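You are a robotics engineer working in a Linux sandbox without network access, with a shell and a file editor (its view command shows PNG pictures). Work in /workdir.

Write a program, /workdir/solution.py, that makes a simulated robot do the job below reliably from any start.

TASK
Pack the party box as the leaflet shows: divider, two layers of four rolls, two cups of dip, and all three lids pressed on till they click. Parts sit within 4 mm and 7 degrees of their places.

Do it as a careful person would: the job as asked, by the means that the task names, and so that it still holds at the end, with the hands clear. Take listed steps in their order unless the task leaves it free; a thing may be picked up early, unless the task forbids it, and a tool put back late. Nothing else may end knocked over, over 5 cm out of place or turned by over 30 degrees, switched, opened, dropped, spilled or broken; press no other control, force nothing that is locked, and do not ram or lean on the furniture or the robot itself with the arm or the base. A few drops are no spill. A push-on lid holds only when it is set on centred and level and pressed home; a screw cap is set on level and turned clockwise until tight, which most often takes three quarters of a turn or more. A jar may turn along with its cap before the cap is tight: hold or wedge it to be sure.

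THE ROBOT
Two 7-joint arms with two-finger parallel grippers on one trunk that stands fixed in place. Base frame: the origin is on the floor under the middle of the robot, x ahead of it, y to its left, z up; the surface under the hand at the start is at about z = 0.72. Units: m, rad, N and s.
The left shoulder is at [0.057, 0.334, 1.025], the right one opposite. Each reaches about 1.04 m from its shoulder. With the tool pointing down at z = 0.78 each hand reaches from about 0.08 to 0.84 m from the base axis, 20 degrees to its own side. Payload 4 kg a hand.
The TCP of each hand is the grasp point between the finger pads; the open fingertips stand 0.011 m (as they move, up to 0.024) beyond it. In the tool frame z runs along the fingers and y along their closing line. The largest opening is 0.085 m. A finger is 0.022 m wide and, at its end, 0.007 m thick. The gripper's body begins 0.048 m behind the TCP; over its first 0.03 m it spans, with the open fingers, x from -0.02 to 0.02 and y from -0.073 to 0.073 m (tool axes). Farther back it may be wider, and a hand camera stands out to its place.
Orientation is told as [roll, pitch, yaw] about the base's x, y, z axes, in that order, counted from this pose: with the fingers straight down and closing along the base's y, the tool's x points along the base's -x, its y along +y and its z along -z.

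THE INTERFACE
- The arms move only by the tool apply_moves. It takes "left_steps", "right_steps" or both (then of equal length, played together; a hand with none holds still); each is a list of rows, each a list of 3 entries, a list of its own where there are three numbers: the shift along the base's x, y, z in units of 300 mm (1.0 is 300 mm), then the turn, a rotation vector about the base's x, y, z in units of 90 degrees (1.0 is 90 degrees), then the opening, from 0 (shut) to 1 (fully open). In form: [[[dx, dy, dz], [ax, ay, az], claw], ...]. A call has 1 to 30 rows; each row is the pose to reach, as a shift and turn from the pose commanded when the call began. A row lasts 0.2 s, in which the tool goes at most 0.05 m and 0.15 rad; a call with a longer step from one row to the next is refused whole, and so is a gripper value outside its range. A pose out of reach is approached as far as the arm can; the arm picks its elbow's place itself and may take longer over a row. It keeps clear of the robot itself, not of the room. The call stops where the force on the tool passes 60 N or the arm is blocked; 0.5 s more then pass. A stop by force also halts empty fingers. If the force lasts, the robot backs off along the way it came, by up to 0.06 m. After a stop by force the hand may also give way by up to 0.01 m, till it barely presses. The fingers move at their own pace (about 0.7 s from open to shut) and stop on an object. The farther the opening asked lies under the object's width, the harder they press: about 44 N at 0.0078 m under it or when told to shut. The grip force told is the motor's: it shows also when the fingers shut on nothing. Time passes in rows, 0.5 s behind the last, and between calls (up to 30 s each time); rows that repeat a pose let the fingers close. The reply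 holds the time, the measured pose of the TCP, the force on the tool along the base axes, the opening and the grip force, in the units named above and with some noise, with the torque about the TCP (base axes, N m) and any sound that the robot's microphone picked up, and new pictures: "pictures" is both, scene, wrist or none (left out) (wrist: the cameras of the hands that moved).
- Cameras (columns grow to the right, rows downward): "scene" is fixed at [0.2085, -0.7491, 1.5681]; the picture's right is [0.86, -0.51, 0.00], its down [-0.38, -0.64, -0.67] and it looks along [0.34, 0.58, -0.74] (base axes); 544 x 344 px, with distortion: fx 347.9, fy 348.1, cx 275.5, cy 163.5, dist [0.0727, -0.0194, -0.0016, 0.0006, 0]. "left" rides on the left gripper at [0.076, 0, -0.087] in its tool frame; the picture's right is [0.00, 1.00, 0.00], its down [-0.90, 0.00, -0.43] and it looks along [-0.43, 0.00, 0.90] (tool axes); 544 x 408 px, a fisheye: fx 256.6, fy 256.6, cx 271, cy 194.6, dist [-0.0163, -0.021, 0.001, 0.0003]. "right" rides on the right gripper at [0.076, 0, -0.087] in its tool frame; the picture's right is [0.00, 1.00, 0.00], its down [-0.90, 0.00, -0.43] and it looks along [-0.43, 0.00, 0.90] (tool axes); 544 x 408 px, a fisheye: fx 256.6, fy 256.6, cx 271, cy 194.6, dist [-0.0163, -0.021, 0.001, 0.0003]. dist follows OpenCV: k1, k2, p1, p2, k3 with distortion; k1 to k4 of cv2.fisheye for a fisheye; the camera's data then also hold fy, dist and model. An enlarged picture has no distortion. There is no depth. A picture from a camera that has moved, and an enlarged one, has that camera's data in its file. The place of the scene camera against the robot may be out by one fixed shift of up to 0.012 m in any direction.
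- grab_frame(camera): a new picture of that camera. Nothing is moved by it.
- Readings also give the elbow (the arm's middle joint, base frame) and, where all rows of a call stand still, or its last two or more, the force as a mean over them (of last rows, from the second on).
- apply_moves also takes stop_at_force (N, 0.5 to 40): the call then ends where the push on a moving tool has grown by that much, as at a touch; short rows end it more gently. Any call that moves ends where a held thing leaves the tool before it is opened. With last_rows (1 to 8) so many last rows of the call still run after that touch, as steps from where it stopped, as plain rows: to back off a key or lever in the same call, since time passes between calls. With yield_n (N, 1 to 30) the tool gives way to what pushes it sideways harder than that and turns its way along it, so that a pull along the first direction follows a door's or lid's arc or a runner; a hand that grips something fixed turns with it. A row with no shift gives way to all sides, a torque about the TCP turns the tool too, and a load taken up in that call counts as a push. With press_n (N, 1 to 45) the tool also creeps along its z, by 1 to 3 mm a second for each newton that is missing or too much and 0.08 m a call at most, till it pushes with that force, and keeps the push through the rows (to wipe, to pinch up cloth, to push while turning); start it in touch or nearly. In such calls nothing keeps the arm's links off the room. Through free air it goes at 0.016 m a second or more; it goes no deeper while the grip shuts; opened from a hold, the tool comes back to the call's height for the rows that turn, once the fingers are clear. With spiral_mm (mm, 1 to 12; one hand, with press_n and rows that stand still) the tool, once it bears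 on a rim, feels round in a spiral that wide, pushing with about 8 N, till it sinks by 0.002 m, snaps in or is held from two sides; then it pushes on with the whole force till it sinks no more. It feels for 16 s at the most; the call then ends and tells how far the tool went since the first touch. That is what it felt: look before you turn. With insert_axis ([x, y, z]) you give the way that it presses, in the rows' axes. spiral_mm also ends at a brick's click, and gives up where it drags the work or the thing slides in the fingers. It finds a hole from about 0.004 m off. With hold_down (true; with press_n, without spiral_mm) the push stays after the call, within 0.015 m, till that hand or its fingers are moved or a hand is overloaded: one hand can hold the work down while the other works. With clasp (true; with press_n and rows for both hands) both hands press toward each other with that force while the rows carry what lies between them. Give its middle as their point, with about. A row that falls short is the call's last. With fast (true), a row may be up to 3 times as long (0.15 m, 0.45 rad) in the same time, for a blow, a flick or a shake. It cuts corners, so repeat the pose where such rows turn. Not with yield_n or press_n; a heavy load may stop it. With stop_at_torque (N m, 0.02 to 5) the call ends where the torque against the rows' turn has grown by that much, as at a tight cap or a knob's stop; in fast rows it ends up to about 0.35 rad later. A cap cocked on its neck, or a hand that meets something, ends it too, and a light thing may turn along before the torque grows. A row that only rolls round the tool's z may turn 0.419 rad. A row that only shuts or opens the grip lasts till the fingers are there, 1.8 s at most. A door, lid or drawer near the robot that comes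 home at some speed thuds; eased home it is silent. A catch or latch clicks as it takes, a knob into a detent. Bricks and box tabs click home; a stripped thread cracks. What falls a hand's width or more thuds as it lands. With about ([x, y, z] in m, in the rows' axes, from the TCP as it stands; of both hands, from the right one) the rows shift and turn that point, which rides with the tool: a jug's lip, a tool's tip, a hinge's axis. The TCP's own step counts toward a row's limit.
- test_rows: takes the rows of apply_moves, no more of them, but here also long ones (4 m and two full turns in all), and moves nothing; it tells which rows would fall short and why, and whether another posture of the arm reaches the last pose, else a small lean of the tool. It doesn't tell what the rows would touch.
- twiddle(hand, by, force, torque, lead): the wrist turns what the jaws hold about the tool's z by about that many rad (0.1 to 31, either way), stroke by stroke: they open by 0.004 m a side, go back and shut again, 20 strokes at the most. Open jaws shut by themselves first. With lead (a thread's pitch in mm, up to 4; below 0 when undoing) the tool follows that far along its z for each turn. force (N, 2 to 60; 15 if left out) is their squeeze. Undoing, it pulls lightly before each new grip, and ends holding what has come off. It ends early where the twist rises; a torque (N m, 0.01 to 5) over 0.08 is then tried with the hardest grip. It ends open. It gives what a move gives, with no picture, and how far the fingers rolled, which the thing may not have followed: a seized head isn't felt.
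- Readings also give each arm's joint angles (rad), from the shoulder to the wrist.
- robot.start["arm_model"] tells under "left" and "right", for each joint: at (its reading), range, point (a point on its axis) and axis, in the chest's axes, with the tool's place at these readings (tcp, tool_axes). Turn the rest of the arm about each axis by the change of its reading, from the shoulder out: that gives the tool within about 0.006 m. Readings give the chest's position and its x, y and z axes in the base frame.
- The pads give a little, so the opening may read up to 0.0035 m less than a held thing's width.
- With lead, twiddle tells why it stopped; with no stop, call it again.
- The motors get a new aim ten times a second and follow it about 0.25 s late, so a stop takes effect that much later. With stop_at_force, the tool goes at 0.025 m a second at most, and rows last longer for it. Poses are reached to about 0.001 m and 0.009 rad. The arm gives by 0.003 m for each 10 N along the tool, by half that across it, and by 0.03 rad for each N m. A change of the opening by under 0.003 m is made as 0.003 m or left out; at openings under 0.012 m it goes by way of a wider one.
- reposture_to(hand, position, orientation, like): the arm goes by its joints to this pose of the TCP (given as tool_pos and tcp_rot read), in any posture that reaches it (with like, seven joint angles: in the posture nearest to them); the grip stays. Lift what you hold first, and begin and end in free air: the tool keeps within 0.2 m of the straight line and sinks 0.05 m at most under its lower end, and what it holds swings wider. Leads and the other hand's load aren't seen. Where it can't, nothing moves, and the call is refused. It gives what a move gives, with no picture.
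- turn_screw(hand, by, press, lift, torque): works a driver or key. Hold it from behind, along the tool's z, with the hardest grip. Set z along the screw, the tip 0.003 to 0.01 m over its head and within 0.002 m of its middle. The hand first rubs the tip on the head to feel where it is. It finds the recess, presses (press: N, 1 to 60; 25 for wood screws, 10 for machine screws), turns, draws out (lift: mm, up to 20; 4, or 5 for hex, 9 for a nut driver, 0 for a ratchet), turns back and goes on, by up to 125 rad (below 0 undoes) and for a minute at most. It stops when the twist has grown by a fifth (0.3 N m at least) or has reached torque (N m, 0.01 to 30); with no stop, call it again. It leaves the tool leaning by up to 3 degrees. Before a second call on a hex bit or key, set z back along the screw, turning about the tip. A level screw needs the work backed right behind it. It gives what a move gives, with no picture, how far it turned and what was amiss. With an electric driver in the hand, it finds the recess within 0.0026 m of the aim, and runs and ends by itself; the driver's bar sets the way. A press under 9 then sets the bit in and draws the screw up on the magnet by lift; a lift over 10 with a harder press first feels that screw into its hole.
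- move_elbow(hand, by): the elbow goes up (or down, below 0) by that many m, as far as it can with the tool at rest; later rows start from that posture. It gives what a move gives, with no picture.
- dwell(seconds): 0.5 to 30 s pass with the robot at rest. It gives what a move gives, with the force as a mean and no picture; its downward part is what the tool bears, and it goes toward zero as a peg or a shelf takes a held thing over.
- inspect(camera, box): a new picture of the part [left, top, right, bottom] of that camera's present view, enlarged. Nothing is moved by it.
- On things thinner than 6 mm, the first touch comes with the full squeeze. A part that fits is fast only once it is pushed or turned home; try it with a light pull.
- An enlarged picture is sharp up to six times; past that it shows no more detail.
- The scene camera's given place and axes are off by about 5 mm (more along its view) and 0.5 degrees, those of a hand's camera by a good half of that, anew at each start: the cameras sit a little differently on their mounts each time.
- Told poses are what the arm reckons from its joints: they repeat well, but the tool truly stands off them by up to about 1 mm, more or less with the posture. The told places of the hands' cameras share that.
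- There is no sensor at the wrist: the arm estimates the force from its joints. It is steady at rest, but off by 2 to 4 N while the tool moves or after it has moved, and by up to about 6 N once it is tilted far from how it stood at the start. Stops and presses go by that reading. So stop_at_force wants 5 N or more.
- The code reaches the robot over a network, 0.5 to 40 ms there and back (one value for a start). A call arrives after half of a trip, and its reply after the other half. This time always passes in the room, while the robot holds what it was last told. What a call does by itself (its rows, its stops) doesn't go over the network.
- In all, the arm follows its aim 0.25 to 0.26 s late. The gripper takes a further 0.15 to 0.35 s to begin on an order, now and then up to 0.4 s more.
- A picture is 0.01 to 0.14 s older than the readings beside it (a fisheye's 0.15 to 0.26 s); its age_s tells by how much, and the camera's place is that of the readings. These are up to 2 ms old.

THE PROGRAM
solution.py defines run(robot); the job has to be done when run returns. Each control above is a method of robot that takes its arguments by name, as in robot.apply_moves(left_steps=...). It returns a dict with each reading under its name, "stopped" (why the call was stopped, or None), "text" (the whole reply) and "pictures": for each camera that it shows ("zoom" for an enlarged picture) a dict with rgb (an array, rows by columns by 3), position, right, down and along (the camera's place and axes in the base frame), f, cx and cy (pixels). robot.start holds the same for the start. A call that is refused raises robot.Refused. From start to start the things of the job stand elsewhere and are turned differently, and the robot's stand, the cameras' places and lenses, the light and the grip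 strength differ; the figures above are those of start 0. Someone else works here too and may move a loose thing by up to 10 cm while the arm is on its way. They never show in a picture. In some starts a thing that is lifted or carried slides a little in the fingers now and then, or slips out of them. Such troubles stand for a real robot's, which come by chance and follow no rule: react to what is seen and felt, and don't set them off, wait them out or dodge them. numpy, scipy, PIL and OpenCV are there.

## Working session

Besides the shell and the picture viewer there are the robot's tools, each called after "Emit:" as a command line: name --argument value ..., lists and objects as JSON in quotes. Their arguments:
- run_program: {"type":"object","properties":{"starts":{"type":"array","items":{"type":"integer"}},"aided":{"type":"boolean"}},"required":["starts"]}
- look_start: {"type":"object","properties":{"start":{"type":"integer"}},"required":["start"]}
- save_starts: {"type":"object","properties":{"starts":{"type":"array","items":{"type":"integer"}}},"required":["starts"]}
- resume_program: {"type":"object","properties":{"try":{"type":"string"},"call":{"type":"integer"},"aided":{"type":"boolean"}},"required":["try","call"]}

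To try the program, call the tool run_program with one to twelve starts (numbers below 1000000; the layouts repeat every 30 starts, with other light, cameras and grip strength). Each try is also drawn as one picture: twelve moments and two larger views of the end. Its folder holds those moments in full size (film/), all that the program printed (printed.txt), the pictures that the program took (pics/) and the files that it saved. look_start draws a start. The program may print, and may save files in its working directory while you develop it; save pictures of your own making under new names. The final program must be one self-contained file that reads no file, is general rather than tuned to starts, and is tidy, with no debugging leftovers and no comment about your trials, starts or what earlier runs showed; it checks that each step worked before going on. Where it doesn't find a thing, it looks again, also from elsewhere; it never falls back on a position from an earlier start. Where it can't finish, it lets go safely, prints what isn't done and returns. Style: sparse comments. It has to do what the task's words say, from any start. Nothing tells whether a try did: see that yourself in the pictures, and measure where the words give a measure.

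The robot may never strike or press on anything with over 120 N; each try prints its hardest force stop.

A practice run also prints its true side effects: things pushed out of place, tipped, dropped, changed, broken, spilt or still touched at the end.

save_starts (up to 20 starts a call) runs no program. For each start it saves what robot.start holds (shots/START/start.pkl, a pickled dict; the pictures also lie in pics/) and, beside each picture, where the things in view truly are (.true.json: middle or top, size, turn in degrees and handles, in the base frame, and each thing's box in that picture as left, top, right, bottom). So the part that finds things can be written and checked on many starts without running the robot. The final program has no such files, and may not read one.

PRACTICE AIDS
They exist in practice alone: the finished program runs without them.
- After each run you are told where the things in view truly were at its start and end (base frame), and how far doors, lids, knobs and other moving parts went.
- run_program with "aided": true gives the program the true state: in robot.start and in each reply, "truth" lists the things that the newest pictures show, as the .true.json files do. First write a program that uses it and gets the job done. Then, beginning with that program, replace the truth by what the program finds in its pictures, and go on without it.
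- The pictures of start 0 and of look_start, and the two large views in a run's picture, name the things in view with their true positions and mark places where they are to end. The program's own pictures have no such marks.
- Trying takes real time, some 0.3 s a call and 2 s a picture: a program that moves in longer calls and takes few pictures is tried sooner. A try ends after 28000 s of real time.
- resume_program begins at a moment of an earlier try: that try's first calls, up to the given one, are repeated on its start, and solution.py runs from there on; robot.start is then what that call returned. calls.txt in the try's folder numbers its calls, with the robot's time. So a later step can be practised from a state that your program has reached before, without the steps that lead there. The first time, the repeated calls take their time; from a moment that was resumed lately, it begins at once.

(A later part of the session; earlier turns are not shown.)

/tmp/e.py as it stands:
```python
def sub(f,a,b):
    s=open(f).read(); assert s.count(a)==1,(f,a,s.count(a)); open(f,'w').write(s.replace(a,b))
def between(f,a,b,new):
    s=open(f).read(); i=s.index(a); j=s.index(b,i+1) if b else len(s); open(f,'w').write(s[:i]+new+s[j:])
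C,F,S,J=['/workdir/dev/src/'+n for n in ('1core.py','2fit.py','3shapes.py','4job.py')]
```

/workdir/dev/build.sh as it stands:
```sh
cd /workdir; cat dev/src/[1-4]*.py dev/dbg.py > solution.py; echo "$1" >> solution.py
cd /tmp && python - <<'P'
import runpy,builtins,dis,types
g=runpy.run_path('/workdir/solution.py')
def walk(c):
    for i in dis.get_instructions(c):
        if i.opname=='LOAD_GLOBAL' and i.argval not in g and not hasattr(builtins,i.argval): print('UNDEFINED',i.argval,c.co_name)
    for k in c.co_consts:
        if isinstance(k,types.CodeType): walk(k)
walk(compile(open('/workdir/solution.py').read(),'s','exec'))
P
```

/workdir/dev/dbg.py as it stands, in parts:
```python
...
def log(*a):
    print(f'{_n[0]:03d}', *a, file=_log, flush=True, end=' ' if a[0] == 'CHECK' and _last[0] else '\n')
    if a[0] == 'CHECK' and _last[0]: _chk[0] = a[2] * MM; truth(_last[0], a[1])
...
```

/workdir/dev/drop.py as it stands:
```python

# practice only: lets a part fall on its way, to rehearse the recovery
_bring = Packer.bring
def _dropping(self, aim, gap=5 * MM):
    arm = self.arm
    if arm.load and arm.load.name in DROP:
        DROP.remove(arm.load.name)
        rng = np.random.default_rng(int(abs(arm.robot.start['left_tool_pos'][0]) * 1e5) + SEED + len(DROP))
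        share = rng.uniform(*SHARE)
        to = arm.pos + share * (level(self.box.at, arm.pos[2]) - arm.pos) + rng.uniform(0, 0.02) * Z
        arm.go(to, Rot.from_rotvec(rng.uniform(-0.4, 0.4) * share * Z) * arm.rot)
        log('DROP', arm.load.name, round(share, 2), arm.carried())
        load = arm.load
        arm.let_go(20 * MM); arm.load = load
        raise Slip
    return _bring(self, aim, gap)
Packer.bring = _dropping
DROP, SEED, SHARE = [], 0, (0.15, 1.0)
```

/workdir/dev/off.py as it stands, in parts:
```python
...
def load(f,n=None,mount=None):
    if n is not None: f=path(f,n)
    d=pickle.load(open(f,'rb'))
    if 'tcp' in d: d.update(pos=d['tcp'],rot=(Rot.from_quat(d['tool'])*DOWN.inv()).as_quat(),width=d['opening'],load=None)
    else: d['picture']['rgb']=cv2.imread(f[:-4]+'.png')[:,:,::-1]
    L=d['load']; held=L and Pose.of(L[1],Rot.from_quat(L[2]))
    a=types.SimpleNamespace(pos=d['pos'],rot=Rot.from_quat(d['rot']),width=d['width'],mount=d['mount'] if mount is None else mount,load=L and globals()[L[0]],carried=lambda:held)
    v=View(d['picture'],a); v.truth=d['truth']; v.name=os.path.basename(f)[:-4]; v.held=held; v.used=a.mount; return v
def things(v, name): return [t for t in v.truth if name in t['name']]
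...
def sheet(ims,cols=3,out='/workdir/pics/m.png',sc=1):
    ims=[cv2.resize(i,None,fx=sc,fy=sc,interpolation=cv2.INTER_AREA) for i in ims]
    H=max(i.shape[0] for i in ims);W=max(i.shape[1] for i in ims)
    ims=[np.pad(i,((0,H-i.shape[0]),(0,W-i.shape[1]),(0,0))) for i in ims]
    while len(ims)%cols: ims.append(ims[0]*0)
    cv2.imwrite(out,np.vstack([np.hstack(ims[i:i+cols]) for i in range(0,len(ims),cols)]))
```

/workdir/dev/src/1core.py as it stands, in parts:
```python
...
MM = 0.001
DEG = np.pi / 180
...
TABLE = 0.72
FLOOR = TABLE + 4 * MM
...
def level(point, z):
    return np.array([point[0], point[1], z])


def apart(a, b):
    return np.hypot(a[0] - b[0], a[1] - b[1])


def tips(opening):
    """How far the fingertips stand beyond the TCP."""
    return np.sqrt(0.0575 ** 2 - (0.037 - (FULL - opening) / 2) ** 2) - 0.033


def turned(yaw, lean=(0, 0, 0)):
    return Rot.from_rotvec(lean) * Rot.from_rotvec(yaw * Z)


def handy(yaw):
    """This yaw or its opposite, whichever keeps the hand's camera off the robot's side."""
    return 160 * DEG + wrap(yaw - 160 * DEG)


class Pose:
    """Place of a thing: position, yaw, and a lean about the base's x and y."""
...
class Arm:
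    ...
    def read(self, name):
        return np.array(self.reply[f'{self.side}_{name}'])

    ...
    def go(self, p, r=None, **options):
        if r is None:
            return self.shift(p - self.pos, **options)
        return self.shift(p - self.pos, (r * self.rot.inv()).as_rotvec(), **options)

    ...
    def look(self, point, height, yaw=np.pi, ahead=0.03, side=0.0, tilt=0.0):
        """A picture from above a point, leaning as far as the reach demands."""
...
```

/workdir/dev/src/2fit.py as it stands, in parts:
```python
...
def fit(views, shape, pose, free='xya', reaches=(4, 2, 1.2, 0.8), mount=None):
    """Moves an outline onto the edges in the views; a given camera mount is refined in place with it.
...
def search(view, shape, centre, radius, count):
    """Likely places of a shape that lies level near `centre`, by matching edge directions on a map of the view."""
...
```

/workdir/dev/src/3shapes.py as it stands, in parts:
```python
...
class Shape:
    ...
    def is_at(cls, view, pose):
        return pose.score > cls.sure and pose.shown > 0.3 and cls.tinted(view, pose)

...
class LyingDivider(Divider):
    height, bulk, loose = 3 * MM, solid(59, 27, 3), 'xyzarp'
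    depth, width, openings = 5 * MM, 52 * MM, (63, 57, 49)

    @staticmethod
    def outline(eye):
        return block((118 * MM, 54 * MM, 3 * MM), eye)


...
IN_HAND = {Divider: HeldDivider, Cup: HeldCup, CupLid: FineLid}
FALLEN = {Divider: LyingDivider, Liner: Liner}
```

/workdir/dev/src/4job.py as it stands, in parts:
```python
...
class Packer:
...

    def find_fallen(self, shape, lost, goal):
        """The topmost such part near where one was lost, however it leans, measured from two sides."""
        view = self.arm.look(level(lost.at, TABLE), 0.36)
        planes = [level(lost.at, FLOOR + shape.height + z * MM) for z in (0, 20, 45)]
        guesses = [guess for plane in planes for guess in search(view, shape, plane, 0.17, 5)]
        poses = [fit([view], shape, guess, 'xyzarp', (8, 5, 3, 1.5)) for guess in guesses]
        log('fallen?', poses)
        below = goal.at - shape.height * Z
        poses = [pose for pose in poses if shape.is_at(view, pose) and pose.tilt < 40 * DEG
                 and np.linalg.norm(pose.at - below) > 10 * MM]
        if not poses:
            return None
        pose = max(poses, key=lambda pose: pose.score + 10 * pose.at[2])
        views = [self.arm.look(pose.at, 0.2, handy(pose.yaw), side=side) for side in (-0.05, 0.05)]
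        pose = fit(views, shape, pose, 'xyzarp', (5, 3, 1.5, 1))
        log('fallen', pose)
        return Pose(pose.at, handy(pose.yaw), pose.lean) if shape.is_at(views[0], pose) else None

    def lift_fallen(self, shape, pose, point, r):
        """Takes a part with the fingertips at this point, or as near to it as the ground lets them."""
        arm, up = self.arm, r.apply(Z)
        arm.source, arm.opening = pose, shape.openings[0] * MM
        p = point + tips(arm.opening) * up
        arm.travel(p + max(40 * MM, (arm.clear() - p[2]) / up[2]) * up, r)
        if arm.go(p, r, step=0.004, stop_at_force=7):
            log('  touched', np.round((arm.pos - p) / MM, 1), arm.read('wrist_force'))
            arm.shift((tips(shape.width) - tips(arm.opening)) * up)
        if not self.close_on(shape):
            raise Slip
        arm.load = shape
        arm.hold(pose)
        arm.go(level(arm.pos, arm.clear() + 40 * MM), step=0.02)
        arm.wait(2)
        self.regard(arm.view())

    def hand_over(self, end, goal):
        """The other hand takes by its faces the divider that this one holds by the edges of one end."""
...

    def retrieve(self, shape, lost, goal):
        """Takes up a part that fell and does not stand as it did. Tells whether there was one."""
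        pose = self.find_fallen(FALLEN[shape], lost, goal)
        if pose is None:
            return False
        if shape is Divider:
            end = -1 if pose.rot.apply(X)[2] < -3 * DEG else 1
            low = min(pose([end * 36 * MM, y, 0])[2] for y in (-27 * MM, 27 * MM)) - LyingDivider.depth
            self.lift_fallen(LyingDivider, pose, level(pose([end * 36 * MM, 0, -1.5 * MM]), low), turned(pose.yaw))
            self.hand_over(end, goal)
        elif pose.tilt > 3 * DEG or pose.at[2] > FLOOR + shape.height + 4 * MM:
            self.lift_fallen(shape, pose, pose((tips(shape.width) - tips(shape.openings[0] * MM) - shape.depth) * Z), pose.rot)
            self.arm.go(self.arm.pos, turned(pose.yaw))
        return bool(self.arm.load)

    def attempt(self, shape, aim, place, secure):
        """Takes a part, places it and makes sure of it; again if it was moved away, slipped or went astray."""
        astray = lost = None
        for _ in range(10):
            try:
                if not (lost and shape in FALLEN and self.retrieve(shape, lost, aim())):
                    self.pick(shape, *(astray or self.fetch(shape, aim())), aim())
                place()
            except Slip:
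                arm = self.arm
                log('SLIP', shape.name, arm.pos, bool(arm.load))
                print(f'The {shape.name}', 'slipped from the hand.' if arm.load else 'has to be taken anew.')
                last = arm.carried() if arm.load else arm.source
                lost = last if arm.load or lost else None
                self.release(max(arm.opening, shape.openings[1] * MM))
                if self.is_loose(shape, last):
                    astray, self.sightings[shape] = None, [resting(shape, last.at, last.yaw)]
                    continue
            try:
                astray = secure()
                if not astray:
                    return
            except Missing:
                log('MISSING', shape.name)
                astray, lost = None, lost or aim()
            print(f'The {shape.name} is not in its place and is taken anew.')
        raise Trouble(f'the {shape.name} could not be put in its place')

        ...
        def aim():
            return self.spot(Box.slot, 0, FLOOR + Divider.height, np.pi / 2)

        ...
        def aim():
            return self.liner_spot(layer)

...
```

View /tmp/m.png

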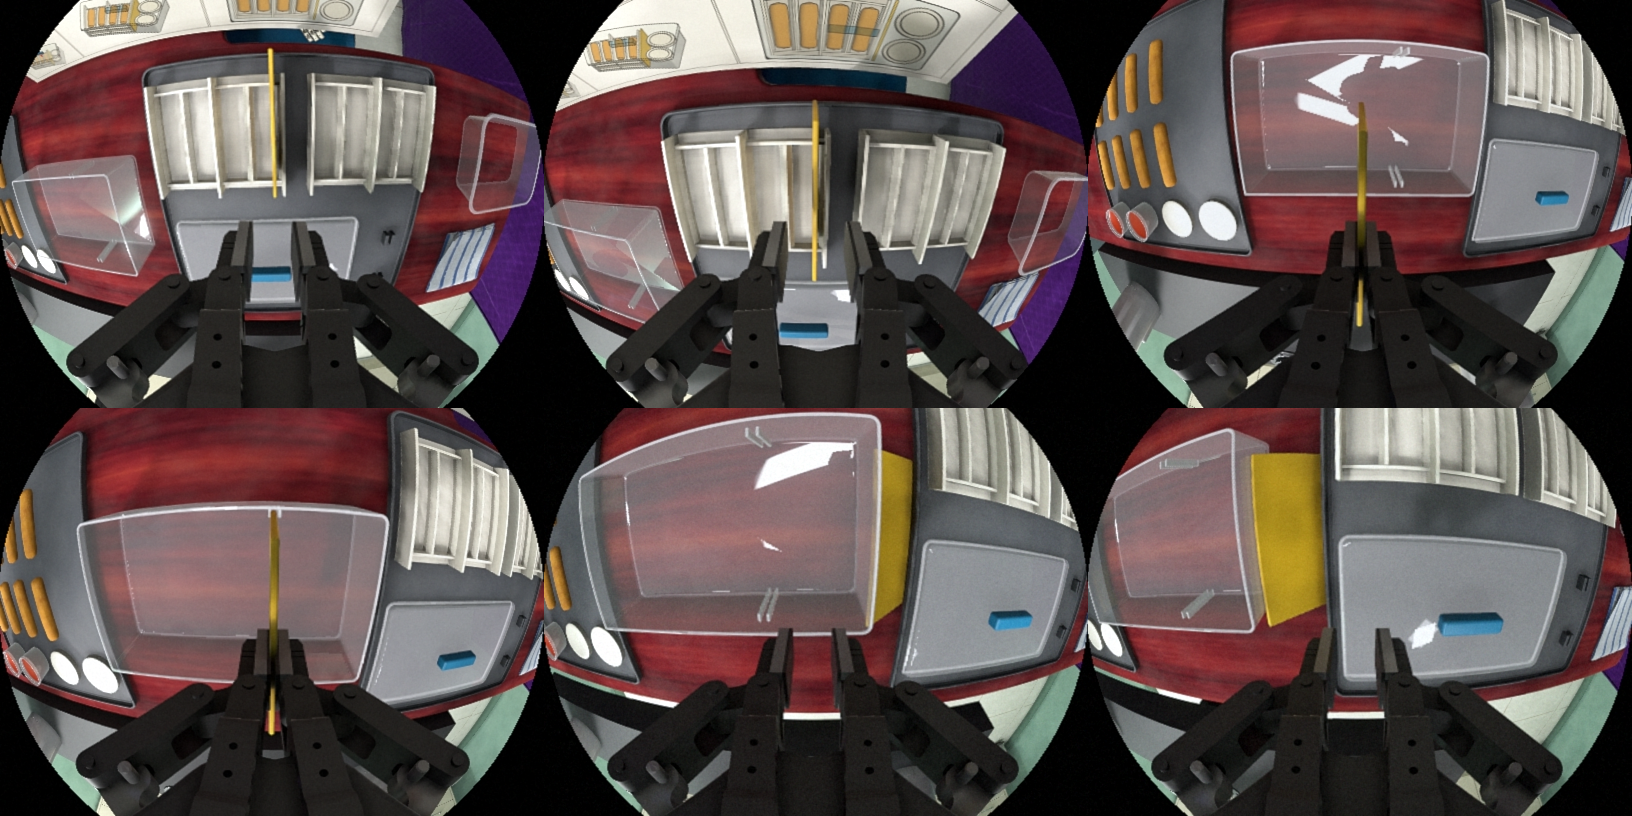

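```bash
cd /workdir; cat > /tmp/ed2.py <<'E'
exec(open('/tmp/e.py').read())
sub(S,"FALLEN = {Divider: LyingDivider, Liner: Liner}","FALLEN = {Divider: (Divider, LyingDivider), Liner: (Liner,)}")
between(J,'''    def find_fallen(''','''    def lift_fallen(''','''    def find_fallen(self, shapes, lost, goal):
        """The topmost part near where one was lost, however it leans, measured from three sides."""
        def fits(views, guesses):
            found = [(shape, fit(views, shape, pose, 'xyzarp', (8, 5, 3, 1.5, 1))) for shape, pose in guesses]
            log('fallen?', [(shape.__name__, pose) for shape, pose in found if pose.score > 0.5])
            found = [(shape, pose) for shape, pose in found if shape.is_at(views[-1], pose) and pose.tilt < 45 * DEG
                     and np.linalg.norm(pose.at + shape.height * Z - goal.at) > 10 * MM]
            return sorted(found, key=lambda pair: -pair[1].score - 5 * pair[1].at[2])

        view = self.arm.look(level(lost.at, TABLE), 0.36, ahead=0.0)
        found = fits([view], [(shape, pose) for shape in shapes for z in (0, 20 * MM, 45 * MM)
                              for pose in search(view, shape, level(lost.at, FLOOR + shape.height + z), 0.2, 4)])
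        if found:
            best = found[0][1]
            views = [view] + [self.arm.look(best.at, 0.2, handy(best.yaw), side=side) for side in (-0.06, 0.06)]
            found = fits(views, [(shape, pose) for shape, pose in found if apart(pose.at, best.at) < 60 * MM])
        return found[0] if found else (None, None)

''')
between(J,'''    def retrieve(''','''    def attempt(''','''    def retrieve(self, shapes, lost, goal):
        """Takes up a part that fell and does not stand as it did. Tells whether there was one."""
        shape, pose = self.find_fallen(shapes, lost, goal)
        log('fallen', shape, pose)
        if shape is None:
            return False
        pose = Pose(pose.at, handy(pose.yaw), pose.lean)
        if shape is LyingDivider:
            end = -1 if pose.rot.apply(X)[2] < -3 * DEG else 1
            point = pose([end * 36 * MM, 0, -1.5 * MM]) - (27 * MM * abs(pose.rot.apply(Y)[2]) + shape.depth) * Z
            self.lift_fallen(shape, pose, point, turned(pose.yaw))
            self.hand_over(end, goal)
        elif pose.tilt > 3 * DEG or pose.at[2] > FLOOR + shape.height + 4 * MM:
            self.lift_fallen(shape, pose, pose(-shape.depth * Z), pose.rot)
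            self.arm.go(self.arm.pos, turned(pose.yaw))
        return bool(self.arm.load)

''')
sub(J,"self.retrieve(shape, lost, aim())","self.retrieve(FALLEN[shape], lost, aim())")
sub(J,'''        p = point + tips(arm.opening) * up
''','''        p = point + tips(shape.width) * up
''')
sub(S,"depth, width, openings = 5 * MM, 52 * MM, (63, 57, 49)","depth, width, openings = 6 * MM, 52 * MM, (63, 57, 49)")
E
python /tmp/ed2.py; bash dev/build.sh "$(cat dev/drop.py)
DROP=['liner']; SKIP=('cup','box lid','divider','roll','even')"
```

```text
(no output)
```

Emit:
run_program --starts '[1,2,3,4,5,6]' --aided true

```text
start 1: the program ran to its end; ended at 173 s after 104 calls; force stops 0; side effects: none; picture: runs/079_start1/film.png
truly, at the start (base frame, m): party box middle [0.435, -0.28, 0.751], turned -90.0 degrees; divider middle [0.357, -0.677, 0.751], turned -90.0 degrees; fluted liner middle [0.521, -0.486, 0.737], turned -90.0 degrees; fried party roll middle [0.518, 0.125, 0.734], turned -2.0 degrees; fried party roll middle [0.516, 0.07, 0.734], turned -2.0 degrees; fried party roll middle [0.515, 0.015, 0.734], turned -2.0 degrees; fried party roll middle [0.513, -0.04, 0.734], turned -2.0 degrees; fluted liner middle [0.52, -0.636, 0.737], turned -90.0 degrees; fried party roll middle [0.411, 0.128, 0.734], turned -2.0 degrees; fried party roll middle [0.409, 0.073, 0.734], turned -2.0 degrees; fried party roll middle [0.408, 0.018, 0.734], turned -2.0 degrees; fried party roll middle [0.406, -0.037, 0.734], turned -2.0 degrees; dip cup middle [0.319, 0.125, 0.742], turned -92.0 degrees; dip cup middle [0.317, 0.052, 0.742], turned -92.0 degrees; cup lid middle [0.314, -0.021, 0.728], turned -92.0 degrees; cup lid middle [0.312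, -0.094, 0.728], turned -92.0 degrees
truly, at the end (base frame, m): party box middle [0.435, -0.28, 0.751], turned -90.0 degrees; divider middle [0.357, -0.677, 0.751], turned -90.0 degrees; fluted liner middle [0.435, -0.246, 0.763], turned -90.0 degrees; fried party roll middle [0.518, 0.125, 0.734], turned -2.0 degrees; fried party roll middle [0.516, 0.07, 0.734], turned -2.0 degrees; fried party roll middle [0.515, 0.015, 0.734], turned -2.0 degrees; fried party roll middle [0.513, -0.04, 0.734], turned -2.0 degrees; fluted liner middle [0.435, -0.246, 0.737], turned -90.0 degrees; fried party roll middle [0.411, 0.128, 0.734], turned -2.0 degrees; fried party roll middle [0.409, 0.073, 0.734], turned -2.0 degrees; fried party roll middle [0.408, 0.018, 0.734], turned -2.0 degrees; fried party roll middle [0.406, -0.037, 0.734], turned -2.0 degrees; dip cup middle [0.319, 0.125, 0.742], turned -92.0 degrees; dip cup middle [0.317, 0.052, 0.742], turned -92.0 degrees; cup lid middle [0.314, -0.021, 0.728], turned -92.0 degrees; cup lid middle [0.312, -0.094, 0.728], turned -92.0 degrees
The liner slipped from the hand.
The liner is not in its place and is taken anew.
The box is packed and all three lids clicked.

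start 2: the program ran to its end; ended at 178 s after 107 calls; force stops 0; side effects: none; picture: runs/079_start2/film.png
truly, at the start (base frame, m): party box middle [0.435, -0.13, 0.751], turned -90.0 degrees; divider middle [0.355, -0.537, 0.751], turned -90.0 degrees; fluted liner middle [0.518, -0.345, 0.737], turned -90.0 degrees; fried party roll middle [0.519, 0.276, 0.734], turned -1.0 degrees; fried party roll middle [0.518, 0.221, 0.734], turned -1.0 degrees; fried party roll middle [0.517, 0.166, 0.734], turned -1.0 degrees; fried party roll middle [0.515, 0.111, 0.734], turned -1.0 degrees; fluted liner middle [0.518, -0.495, 0.737], turned -90.0 degrees; fried party roll middle [0.412, 0.279, 0.734], turned -1.0 degrees; fried party roll middle [0.411, 0.224, 0.734], turned -1.0 degrees; fried party roll middle [0.41, 0.169, 0.734], turned -1.0 degrees; fried party roll middle [0.408, 0.114, 0.734], turned -1.0 degrees; dip cup middle [0.32, 0.275, 0.742], turned -91.0 degrees; dip cup middle [0.318, 0.202, 0.742], turned -91.0 degrees; cup lid middle [0.317, 0.129, 0.728], turned -91.0 degrees; cup lid middle [0.315, 0.056, 0.728], turned -91.0 degrees
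truly, at the end (base frame, m): party box middle [0.435, -0.13, 0.751], turned -90.0 degrees; divider middle [0.355, -0.537, 0.751], turned -90.0 degrees; fluted liner middle [0.435, -0.094, 0.763], turned -90.0 degrees; fried party roll middle [0.519, 0.276, 0.734], turned -1.0 degrees; fried party roll middle [0.518, 0.221, 0.734], turned -1.0 degrees; fried party roll middle [0.517, 0.166, 0.734], turned -1.0 degrees; fried party roll middle [0.515, 0.111, 0.734], turned -1.0 degrees; fluted liner middle [0.434, -0.095, 0.737], turned -90.0 degrees; fried party roll middle [0.412, 0.279, 0.734], turned -1.0 degrees; fried party roll middle [0.411, 0.224, 0.734], turned -1.0 degrees; fried party roll middle [0.41, 0.169, 0.734], turned -1.0 degrees; fried party roll middle [0.408, 0.114, 0.734], turned -1.0 degrees; dip cup middle [0.32, 0.275, 0.742], turned -91.0 degrees; dip cup middle [0.318, 0.202, 0.742], turned -91.0 degrees; cup lid middle [0.317, 0.129, 0.728], turned -91.0 degrees; cup lid middle [0.315, 0.056, 0.728], turned -91.0 degrees
The liner slipped from the hand.
The box is packed and all three lids clicked.

start 3: the program ran to its end; ended at 230 s after 125 calls; force stops 0; side effects: none; picture: runs/079_start3/film.png
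truly, at the start (base frame, m): party box middle [0.385, -0.13, 0.751], turned -90.0 degrees; divider middle [0.307, -0.529, 0.751], turned -88.0 degrees; fluted liner middle [0.464, -0.332, 0.737], turned -88.0 degrees; fried party roll middle [0.458, 0.274, 0.734], turned 1.0 degrees; fried party roll middle [0.459, 0.219, 0.734], turned 1.0 degrees; fried party roll middle [0.46, 0.164, 0.734], turned 1.0 degrees; fried party roll middle [0.461, 0.109, 0.734], turned 1.0 degrees; fluted liner middle [0.469, -0.482, 0.737], turned -88.0 degrees; fried party roll middle [0.351, 0.273, 0.734], turned 1.0 degrees; fried party roll middle [0.352, 0.218, 0.734], turned 1.0 degrees; fried party roll middle [0.353, 0.163, 0.734], turned 1.0 degrees; fried party roll middle [0.354, 0.108, 0.734], turned 1.0 degrees; dip cup middle [0.259, 0.266, 0.742], turned -89.0 degrees; dip cup middle [0.26, 0.193, 0.742], turned -89.0 degrees; cup lid middle [0.261, 0.12, 0.728], turned -89.0 degrees; cup lid middle [0.262, 0.047, 0.728], turned -89.0 degrees
truly, at the end (base frame, m): party box middle [0.385, -0.13, 0.751], turned -90.0 degrees; divider middle [0.307, -0.529, 0.751], turned -88.0 degrees; fluted liner middle [0.439, -0.271, 0.771], turned -84.0 degrees; fried party roll middle [0.458, 0.274, 0.734], turned 1.0 degrees; fried party roll middle [0.459, 0.219, 0.734], turned 1.0 degrees; fried party roll middle [0.46, 0.164, 0.734], turned 1.0 degrees; fried party roll middle [0.461, 0.109, 0.734], turned 1.0 degrees; fluted liner middle [0.385, -0.095, 0.737], turned -90.0 degrees; fried party roll middle [0.351, 0.273, 0.734], turned 1.0 degrees; fried party roll middle [0.352, 0.218, 0.734], turned 1.0 degrees; fried party roll middle [0.353, 0.163, 0.734],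 turned 1.0 degrees; fried party roll middle [0.354, 0.108, 0.734], turned 1.0 degrees; dip cup middle [0.259, 0.266, 0.742], turned -89.0 degrees; dip cup middle [0.26, 0.193, 0.742], turned -89.0 degrees; cup lid middle [0.261, 0.12, 0.728], turned -89.0 degrees; cup lid middle [0.262, 0.047, 0.728], turned -89.0 degrees
The liner slipped from the hand.
The liner slipped from the hand.
Stopped: no liner to be found. Not done: liner 2, roll 1 of layer 2, roll 2 of layer 2, roll 3 of layer 2, roll 4 of layer 2, evening out layer 2, cup 1, cup 2, cup lid 1, cup lid 2, box lid

start 4: the program ran to its end; ended at 178 s after 107 calls; force stops 0; side effects: none; picture: runs/079_start4/film.png
truly, at the start (base frame, m): party box middle [0.522, -0.181, 0.751], turned -94.0 degrees; divider middle [0.455, -0.587, 0.751], turned -90.0 degrees; fluted liner middle [0.618, -0.395, 0.737], turned -90.0 degrees; fried party roll middle [0.601, 0.216, 0.734], turned 2.0 degrees; fried party roll middle [0.603, 0.161, 0.734], turned 2.0 degrees; fried party roll middle [0.605, 0.106, 0.734], turned 2.0 degrees; fried party roll middle [0.607, 0.051, 0.734], turned 2.0 degrees; fluted liner middle [0.618, -0.545, 0.737], turned -90.0 degrees; fried party roll middle [0.494, 0.212, 0.734], turned 2.0 degrees; fried party roll middle [0.496, 0.157, 0.734], turned 2.0 degrees; fried party roll middle [0.498, 0.102, 0.734], turned 2.0 degrees; fried party roll middle [0.5, 0.047, 0.734], turned 2.0 degrees; dip cup middle [0.402, 0.203, 0.742], turned -88.0 degrees; dip cup middle [0.405, 0.13, 0.742], turned -88.0 degrees; cup lid middle [0.408, 0.057, 0.728], turned -88.0 degrees; cup lid middle [0.41, -0.016, 0.728], turned -88.0 degrees
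truly, at the end (base frame, m): party box middle [0.522, -0.181, 0.751], turned -94.0 degrees; divider middle [0.455, -0.587, 0.751], turned -90.0 degrees; fluted liner middle [0.525, -0.147, 0.763], turned -94.0 degrees; fried party roll middle [0.601, 0.216, 0.734], turned 2.0 degrees; fried party roll middle [0.603, 0.161, 0.734], turned 2.0 degrees; fried party roll middle [0.605, 0.106, 0.734], turned 2.0 degrees; fried party roll middle [0.607, 0.051, 0.734], turned 2.0 degrees; fluted liner middle [0.525, -0.146, 0.737], turned -94.0 degrees; fried party roll middle [0.494, 0.212, 0.734], turned 2.0 degrees; fried party roll middle [0.496, 0.157, 0.734], turned 2.0 degrees; fried party roll middle [0.498, 0.102, 0.734], turned 2.0 degrees; fried party roll middle [0.5, 0.047, 0.734], turned 2.0 degrees; dip cup middle [0.402, 0.203, 0.742], turned -88.0 degrees; dip cup middle [0.405, 0.13, 0.742], turned -88.0 degrees; cup lid middle [0.408, 0.057, 0.728], turned -88.0 degrees; cup lid middle [0.41, -0.016, 0.728], turned -88.0 degrees
The liner slipped from the hand.
The box is packed and all three lids clicked.

start 5: the program ran to its end; ended at 178 s after 106 calls; force stops 0; side effects: none; picture: runs/079_start5/film.png
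truly, at the start (base frame, m): party box middle [0.425, -0.233, 0.751], turned -85.0 degrees; divider middle [0.355, -0.637, 0.751], turned -90.0 degrees; fluted liner middle [0.518, -0.445, 0.737], turned -90.0 degrees; fried party roll middle [0.52, 0.179, 0.734], turned 2.0 degrees; fried party roll middle [0.522, 0.124, 0.734], turned 2.0 degrees; fried party roll middle [0.524, 0.069, 0.734], turned 2.0 degrees; fried party roll middle [0.526, 0.014, 0.734], turned 2.0 degrees; fluted liner middle [0.518, -0.595, 0.737], turned -90.0 degrees; fried party roll middle [0.413, 0.175, 0.734], turned 2.0 degrees; fried party roll middle [0.415, 0.12, 0.734], turned 2.0 degrees; fried party roll middle [0.417, 0.065, 0.734], turned 2.0 degrees; fried party roll middle [0.419, 0.01, 0.734], turned 2.0 degrees; dip cup middle [0.321, 0.166, 0.742], turned -88.0 degrees; dip cup middle [0.324, 0.093, 0.742], turned -88.0 degrees; cup lid middle [0.327, 0.02, 0.728], turned -88.0 degrees; cup lid middle [0.329, -0.053, 0.728], turned -88.0 degrees
truly, at the end (base frame, m): party box middle [0.425, -0.234, 0.751], turned -85.0 degrees; divider middle [0.355, -0.637, 0.751], turned -90.0 degrees; fluted liner middle [0.422, -0.199, 0.763], turned -85.0 degrees; fried party roll middle [0.52, 0.179, 0.734], turned 2.0 degrees; fried party roll middle [0.522, 0.124, 0.734], turned 2.0 degrees; fried party roll middle [0.524, 0.069, 0.734], turned 2.0 degrees; fried party roll middle [0.526, 0.014, 0.734], turned 2.0 degrees; fluted liner middle [0.421, -0.2, 0.737], turned -85.0 degrees; fried party roll middle [0.413, 0.175, 0.734], turned 2.0 degrees; fried party roll middle [0.415, 0.12, 0.734], turned 2.0 degrees; fried party roll middle [0.417, 0.065, 0.734],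 turned 2.0 degrees; fried party roll middle [0.419, 0.01, 0.734], turned 2.0 degrees; dip cup middle [0.321, 0.166, 0.742], turned -88.0 degrees; dip cup middle [0.324, 0.093, 0.742], turned -88.0 degrees; cup lid middle [0.327, 0.02, 0.728], turned -88.0 degrees; cup lid middle [0.329, -0.053, 0.728], turned -88.0 degrees
The liner slipped from the hand.
The liner is not in its place and is taken anew.
The box is packed and all three lids clicked.

start 6: the program ran to its end; ended at 178 s after 112 calls; force stops 0; side effects: none; picture: runs/079_start6/film.png
truly, at the start (base frame, m): party box middle [0.483, -0.234, 0.751], turned -91.0 degrees; divider middle [0.41, -0.644, 0.751], turned -86.0 degrees; fluted liner middle [0.56, -0.441, 0.737], turned -86.0 degrees; fried party roll middle [0.559, 0.177, 0.734], turned 1.0 degrees; fried party roll middle [0.561, 0.122, 0.734], turned 1.0 degrees; fried party roll middle [0.562, 0.067, 0.734], turned 1.0 degrees; fried party roll middle [0.564, 0.012, 0.734], turned 1.0 degrees; fluted liner middle [0.57, -0.591, 0.737], turned -86.0 degrees; fried party roll middle [0.452, 0.174, 0.734], turned 1.0 degrees; fried party roll middle [0.454, 0.119, 0.734], turned 1.0 degrees; fried party roll middle [0.455, 0.064, 0.734], turned 1.0 degrees; fried party roll middle [0.457, 0.009, 0.734], turned 1.0 degrees; dip cup middle [0.361, 0.166, 0.742], turned -89.0 degrees; dip cup middle [0.363, 0.093, 0.742], turned -89.0 degrees; cup lid middle [0.364, 0.02, 0.728], turned -89.0 degrees; cup lid middle [0.366, -0.053, 0.728], turned -89.0 degrees
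truly, at the end (base frame, m): party box middle [0.483, -0.233, 0.751], turned -91.0 degrees; divider middle [0.41, -0.644, 0.751], turned -86.0 degrees; fluted liner middle [0.484, -0.199, 0.763], turned -91.0 degrees; fried party roll middle [0.559, 0.177, 0.734], turned 1.0 degrees; fried party roll middle [0.561, 0.122, 0.734], turned 1.0 degrees; fried party roll middle [0.562, 0.067, 0.734], turned 1.0 degrees; fried party roll middle [0.564, 0.012, 0.734], turned 1.0 degrees; fluted liner middle [0.484, -0.198, 0.737], turned -91.0 degrees; fried party roll middle [0.452, 0.174, 0.734], turned 1.0 degrees; fried party roll middle [0.454, 0.119, 0.734], turned 1.0 degrees; fried party roll middle [0.455, 0.064, 0.734], turned 1.0 degrees; fried party roll middle [0.457, 0.009, 0.734], turned 1.0 degrees; dip cup middle [0.361, 0.166, 0.742], turned -89.0 degrees; dip cup middle [0.363, 0.093, 0.742], turned -89.0 degrees; cup lid middle [0.364, 0.02, 0.728], turned -89.0 degrees; cup lid middle [0.366, -0.053, 0.728], turned -89.0 degrees
The liner slipped from the hand.
The box is packed and all three lids clicked.
```

```bash
cd /workdir; for s in 1 2 4 5 6; do echo "## $s"; sed -n '/DROP/,/== liner 2/p' runs/079_start$s/log.txt | grep -v "elbow\|fallen?" | cut -c1-170; done; echo "## 3";  sed -n '/DROP/,$p' runs/079_start3/log.txt | grep -v "elbow" | cut -c1-330; cat > /tmp/t.py <<'E'
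exec(open('/workdir/dev/off.py').read())
ims=[]
for s in range(1,7):
    f=sorted(glob.glob(f'/workdir/runs/079_start{s}/*find_fallen.pkl'))[1]; v=load(f)
    print(s,v.name,[(t['centre'],t['yaw'],t['tilt']) for t in things(v,'liner')]); ims.append(v.picture['rgb'][:,:,::-1])
sheet(ims,out='/tmp/m.png')
E
python /tmp/t.py
```

```text
## 1
017 DROP liner 0.79 [452.8 -353.2 838.5 a170.6 l-0.0,-0.1 s0.00]
017 SLIP liner [ 0.4525 -0.3538  0.8466] True
018 search box 0.19 [435.1 -279.7 782.0 a90.1 s0.71] [[435.0 -279.6 781.8 a90.1 s0.71]]
018 CHECK liner [ 34.5   0.8 -23.5] [ 0.3 -0.4  1.4] 0.06 true (-74 -17 13 a-10 t0)
018 MISSING liner
021 fallen <class '<run_path>.Liner'> [451.4 -354.1 807.6 a170.2 l0.1,0.1 s0.93]
021 grip 0.0029 26.7 0.8168 [-1.2 -0.5  0.5]
024 STOP stopped in row 21 (right hand): the force on the tool changed by as much as was asked; the commanded pose now 
024 lowered -0.1 [-0.3 -0.4  0.8] True
025 CHECK liner [ 33.9   0.4 -32.3] [-0.1  0.1  0. ] 0.96 true (34 0 -45 a0 t0)
025 == liner 2 141.7
## 2
017 DROP liner 0.66 [462.5 -252.9 831.1 a-168.4 l-0.0,0.2 s0.00]
017 SLIP liner [ 0.4627 -0.2528  0.8393] True
020 fallen <class '<run_path>.Liner'> [468.9 -285.7 785.4 a0.6 l24.4,-0.0 s0.82]
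020 grip 0.0028 38.9 0.7936 [ 1.8 -0.3  0.9]
021 held liner [-0.1 -0.2 -5. ] [-0.4 -0.3  0.1] 0.87
023 lowered 0.0 [1.  0.9 1.9] False
024 CHECK liner [ 34.9   0.9 -32.5] [-0.1  0.1 -0.2] 0.97 true (35 1 -45 a0 t0)
024 == liner 2 145.3
## 4
017 DROP liner 0.4 [579.8 -399.7 828.7 a173.0 l-0.4,-0.1 s0.00]
017 SLIP liner [ 0.5802 -0.3994  0.8376] True
020 fallen <class '<run_path>.Liner'> [579.5 -399.8 776.1 a172.9 l-0.1,-0.1 s0.94]
020 grip 0.0029 23.3 0.7844 [ 1.4 -1.2 -2.6]
023 lowered 0.2 [0.  0.1 1.3] False
024 CHECK liner [ 35.1   0.3 -32.1] [-0.1 -0.  -0. ] 0.98 true (35 -1 -45 a0 t0)
024 == liner 2 140.7
## 5
017 DROP liner 0.9 [434.9 -267.7 838.9 a-167.5 l0.1,0.0 s0.00]
017 SLIP liner [ 0.4349 -0.2675  0.8474] True
018 CHECK liner [ 32.6   0.9 -28.5] [1.7 0.5 3.5] 0.21 true (-29 -1 -3 a2 t32)
018 MISSING liner
021 fallen <class '<run_path>.Liner'> [425.7 -257.2 789.3 a10.5 l-26.0,-18.4 s0.83]
021 grip 0.0032 39.3 0.7962 [2.1 3.6 0.9]
024 lowered -0.2 [3.5 0.5 4.2] False
025 CHECK liner [ 34.6   0.9 -32.5] [-0.4  0.4 -0.1] 0.99 true (34 1 -45 a0 t0)
025 == liner 2 144.2
## 6
017 DROP liner 0.52 [525.3 -403.0 843.0 a-169.8 l-0.1,-0.1 s0.00]
017 SLIP liner [ 0.5259 -0.403   0.8509] True
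020 fallen <class '<run_path>.Liner'> [523.2 -408.5 776.0 a15.5 l-0.0,-0.1 s0.89]
020 grip 0.0027 39.2 0.7854 [ 0.4 -0.8  1.4]
023 lowered 0.1 [0.  0.8 2. ] False
024 CHECK liner [ 35.4   0.3 -32.4] [-0.1  0.1 -0.1] 0.97 true (35 -0 -45 a0 t0)
024 == liner 2 139.6
## 3
017 DROP liner 0.35 [435.1 -261.4 836.9 a-176.2 l-0.4,0.1 s0.00]
017 SLIP liner [ 0.4351 -0.2611  0.8449] True
018 fallen? [('Liner', [383.6 -105.5 778.5 a89.8 l0.0,-0.2 s0.50])]
018 fallen None None
019 search liner 0.19 [441.4 -266.6 750.0 a-177.8 s0.17] []
020 search liner 0.34 [439.2 -265.4 750.0 a-176.9 s0.24] []
022 sighted liner 1 [[466.9 -481.4 750.5 a1.6 s0.71]]
024   top -0.1
024 near liner [467.5 -482.5 750.0 a181.5 s0.95] [-0.   0.  -0.5] pitch 0
024 grip 0.0027 25.0 0.7582 [ 1.1 -0.8 -0.9]
024 STOP stopped in row 4 (right hand): the held thing left the tool; the commanded pose is now the measured one
024 SLIP liner [ 0.4678 -0.4826  0.8317] True
025 fallen? [('Liner', [465.4 -482.1 749.4 a1.3 l-0.0,0.3 s0.93]), ('Liner', [464.4 -420.0 748.6 a1.5 l-0.6,1.8 s0.57]), ('Liner', [465.4 -482.1 749.4 a1.3 l-0.0,0.3 s0.93]), ('Liner', [464.1 -420.1 748.9 a1.4 l0.2,0.9 s0.57])]
027 fallen? [('Liner', [465.8 -482.5 750.2 a1.3 l-0.1,0.0 s0.90]), ('Liner', [465.8 -482.5 750.2 a1.3 l-0.1,0.0 s0.90])]
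027 fallen <class '<run_path>.Liner'> [465.8 -482.5 750.2 a1.3 l-0.1,0.0 s0.90]
029   top -0.2
029 near liner [466.0 -482.4 750.0 a181.4 s0.97] [0.1 0.1 0. ] pitch 0
029 grip 0.0027 24.9 0.7588 [ 0.3 -1.6  2.1]
030 search box 0.19 [384.3 -130.4 782.0 a89.9 s0.80] [[384.3 -130.4 782.0 a89.9 s0.80], [508.0 -118.4 779.1 a89.9 s0.82]]
031 lowered 0.2 [ 0.4 -0.8  6.2] False
032 search box 0.19 [384.2 -130.1 782.0 a89.9 s0.89] [[384.2 -130.2 782.0 a89.9 s0.89]]
032 CHECK liner [ 34.8   0.4 -32.3] [-0.3 -0.2  0.1] 0.98 true (35 0 -45 a0 t0)
032 == liner 2 178.9
034 sighted liner 0 []
037 sighted liner 0 []
040 sighted liner 0 []
1 020r_find_fallen [([0.521, -0.486, 0.737], -90.0, 0), ([0.452, -0.354, 0.795], -100.0, 0)]
2 019r_find_fallen [([0.518, -0.345, 0.737], -90.0, 0), ([0.469, -0.281, 0.774], -89.0, 24)]
3 025r_find_fallen [([0.439, -0.271, 0.771], -84.0, 35), ([0.467, -0.482, 0.737], -88.0, 0)]
4 019r_find_fallen [([0.618, -0.395, 0.737], -90.0, 0), ([0.58, -0.4, 0.763], -97.0, 0)]
5 020r_find_fallen [([0.518, -0.445, 0.737], -90.0, 0), ([0.429, -0.262, 0.779], -83.0, 32)]
6 019r_find_fallen [([0.56, -0.441, 0.737], -86.0, 0), ([0.523, -0.409, 0.763], -75.0, 0)]
```

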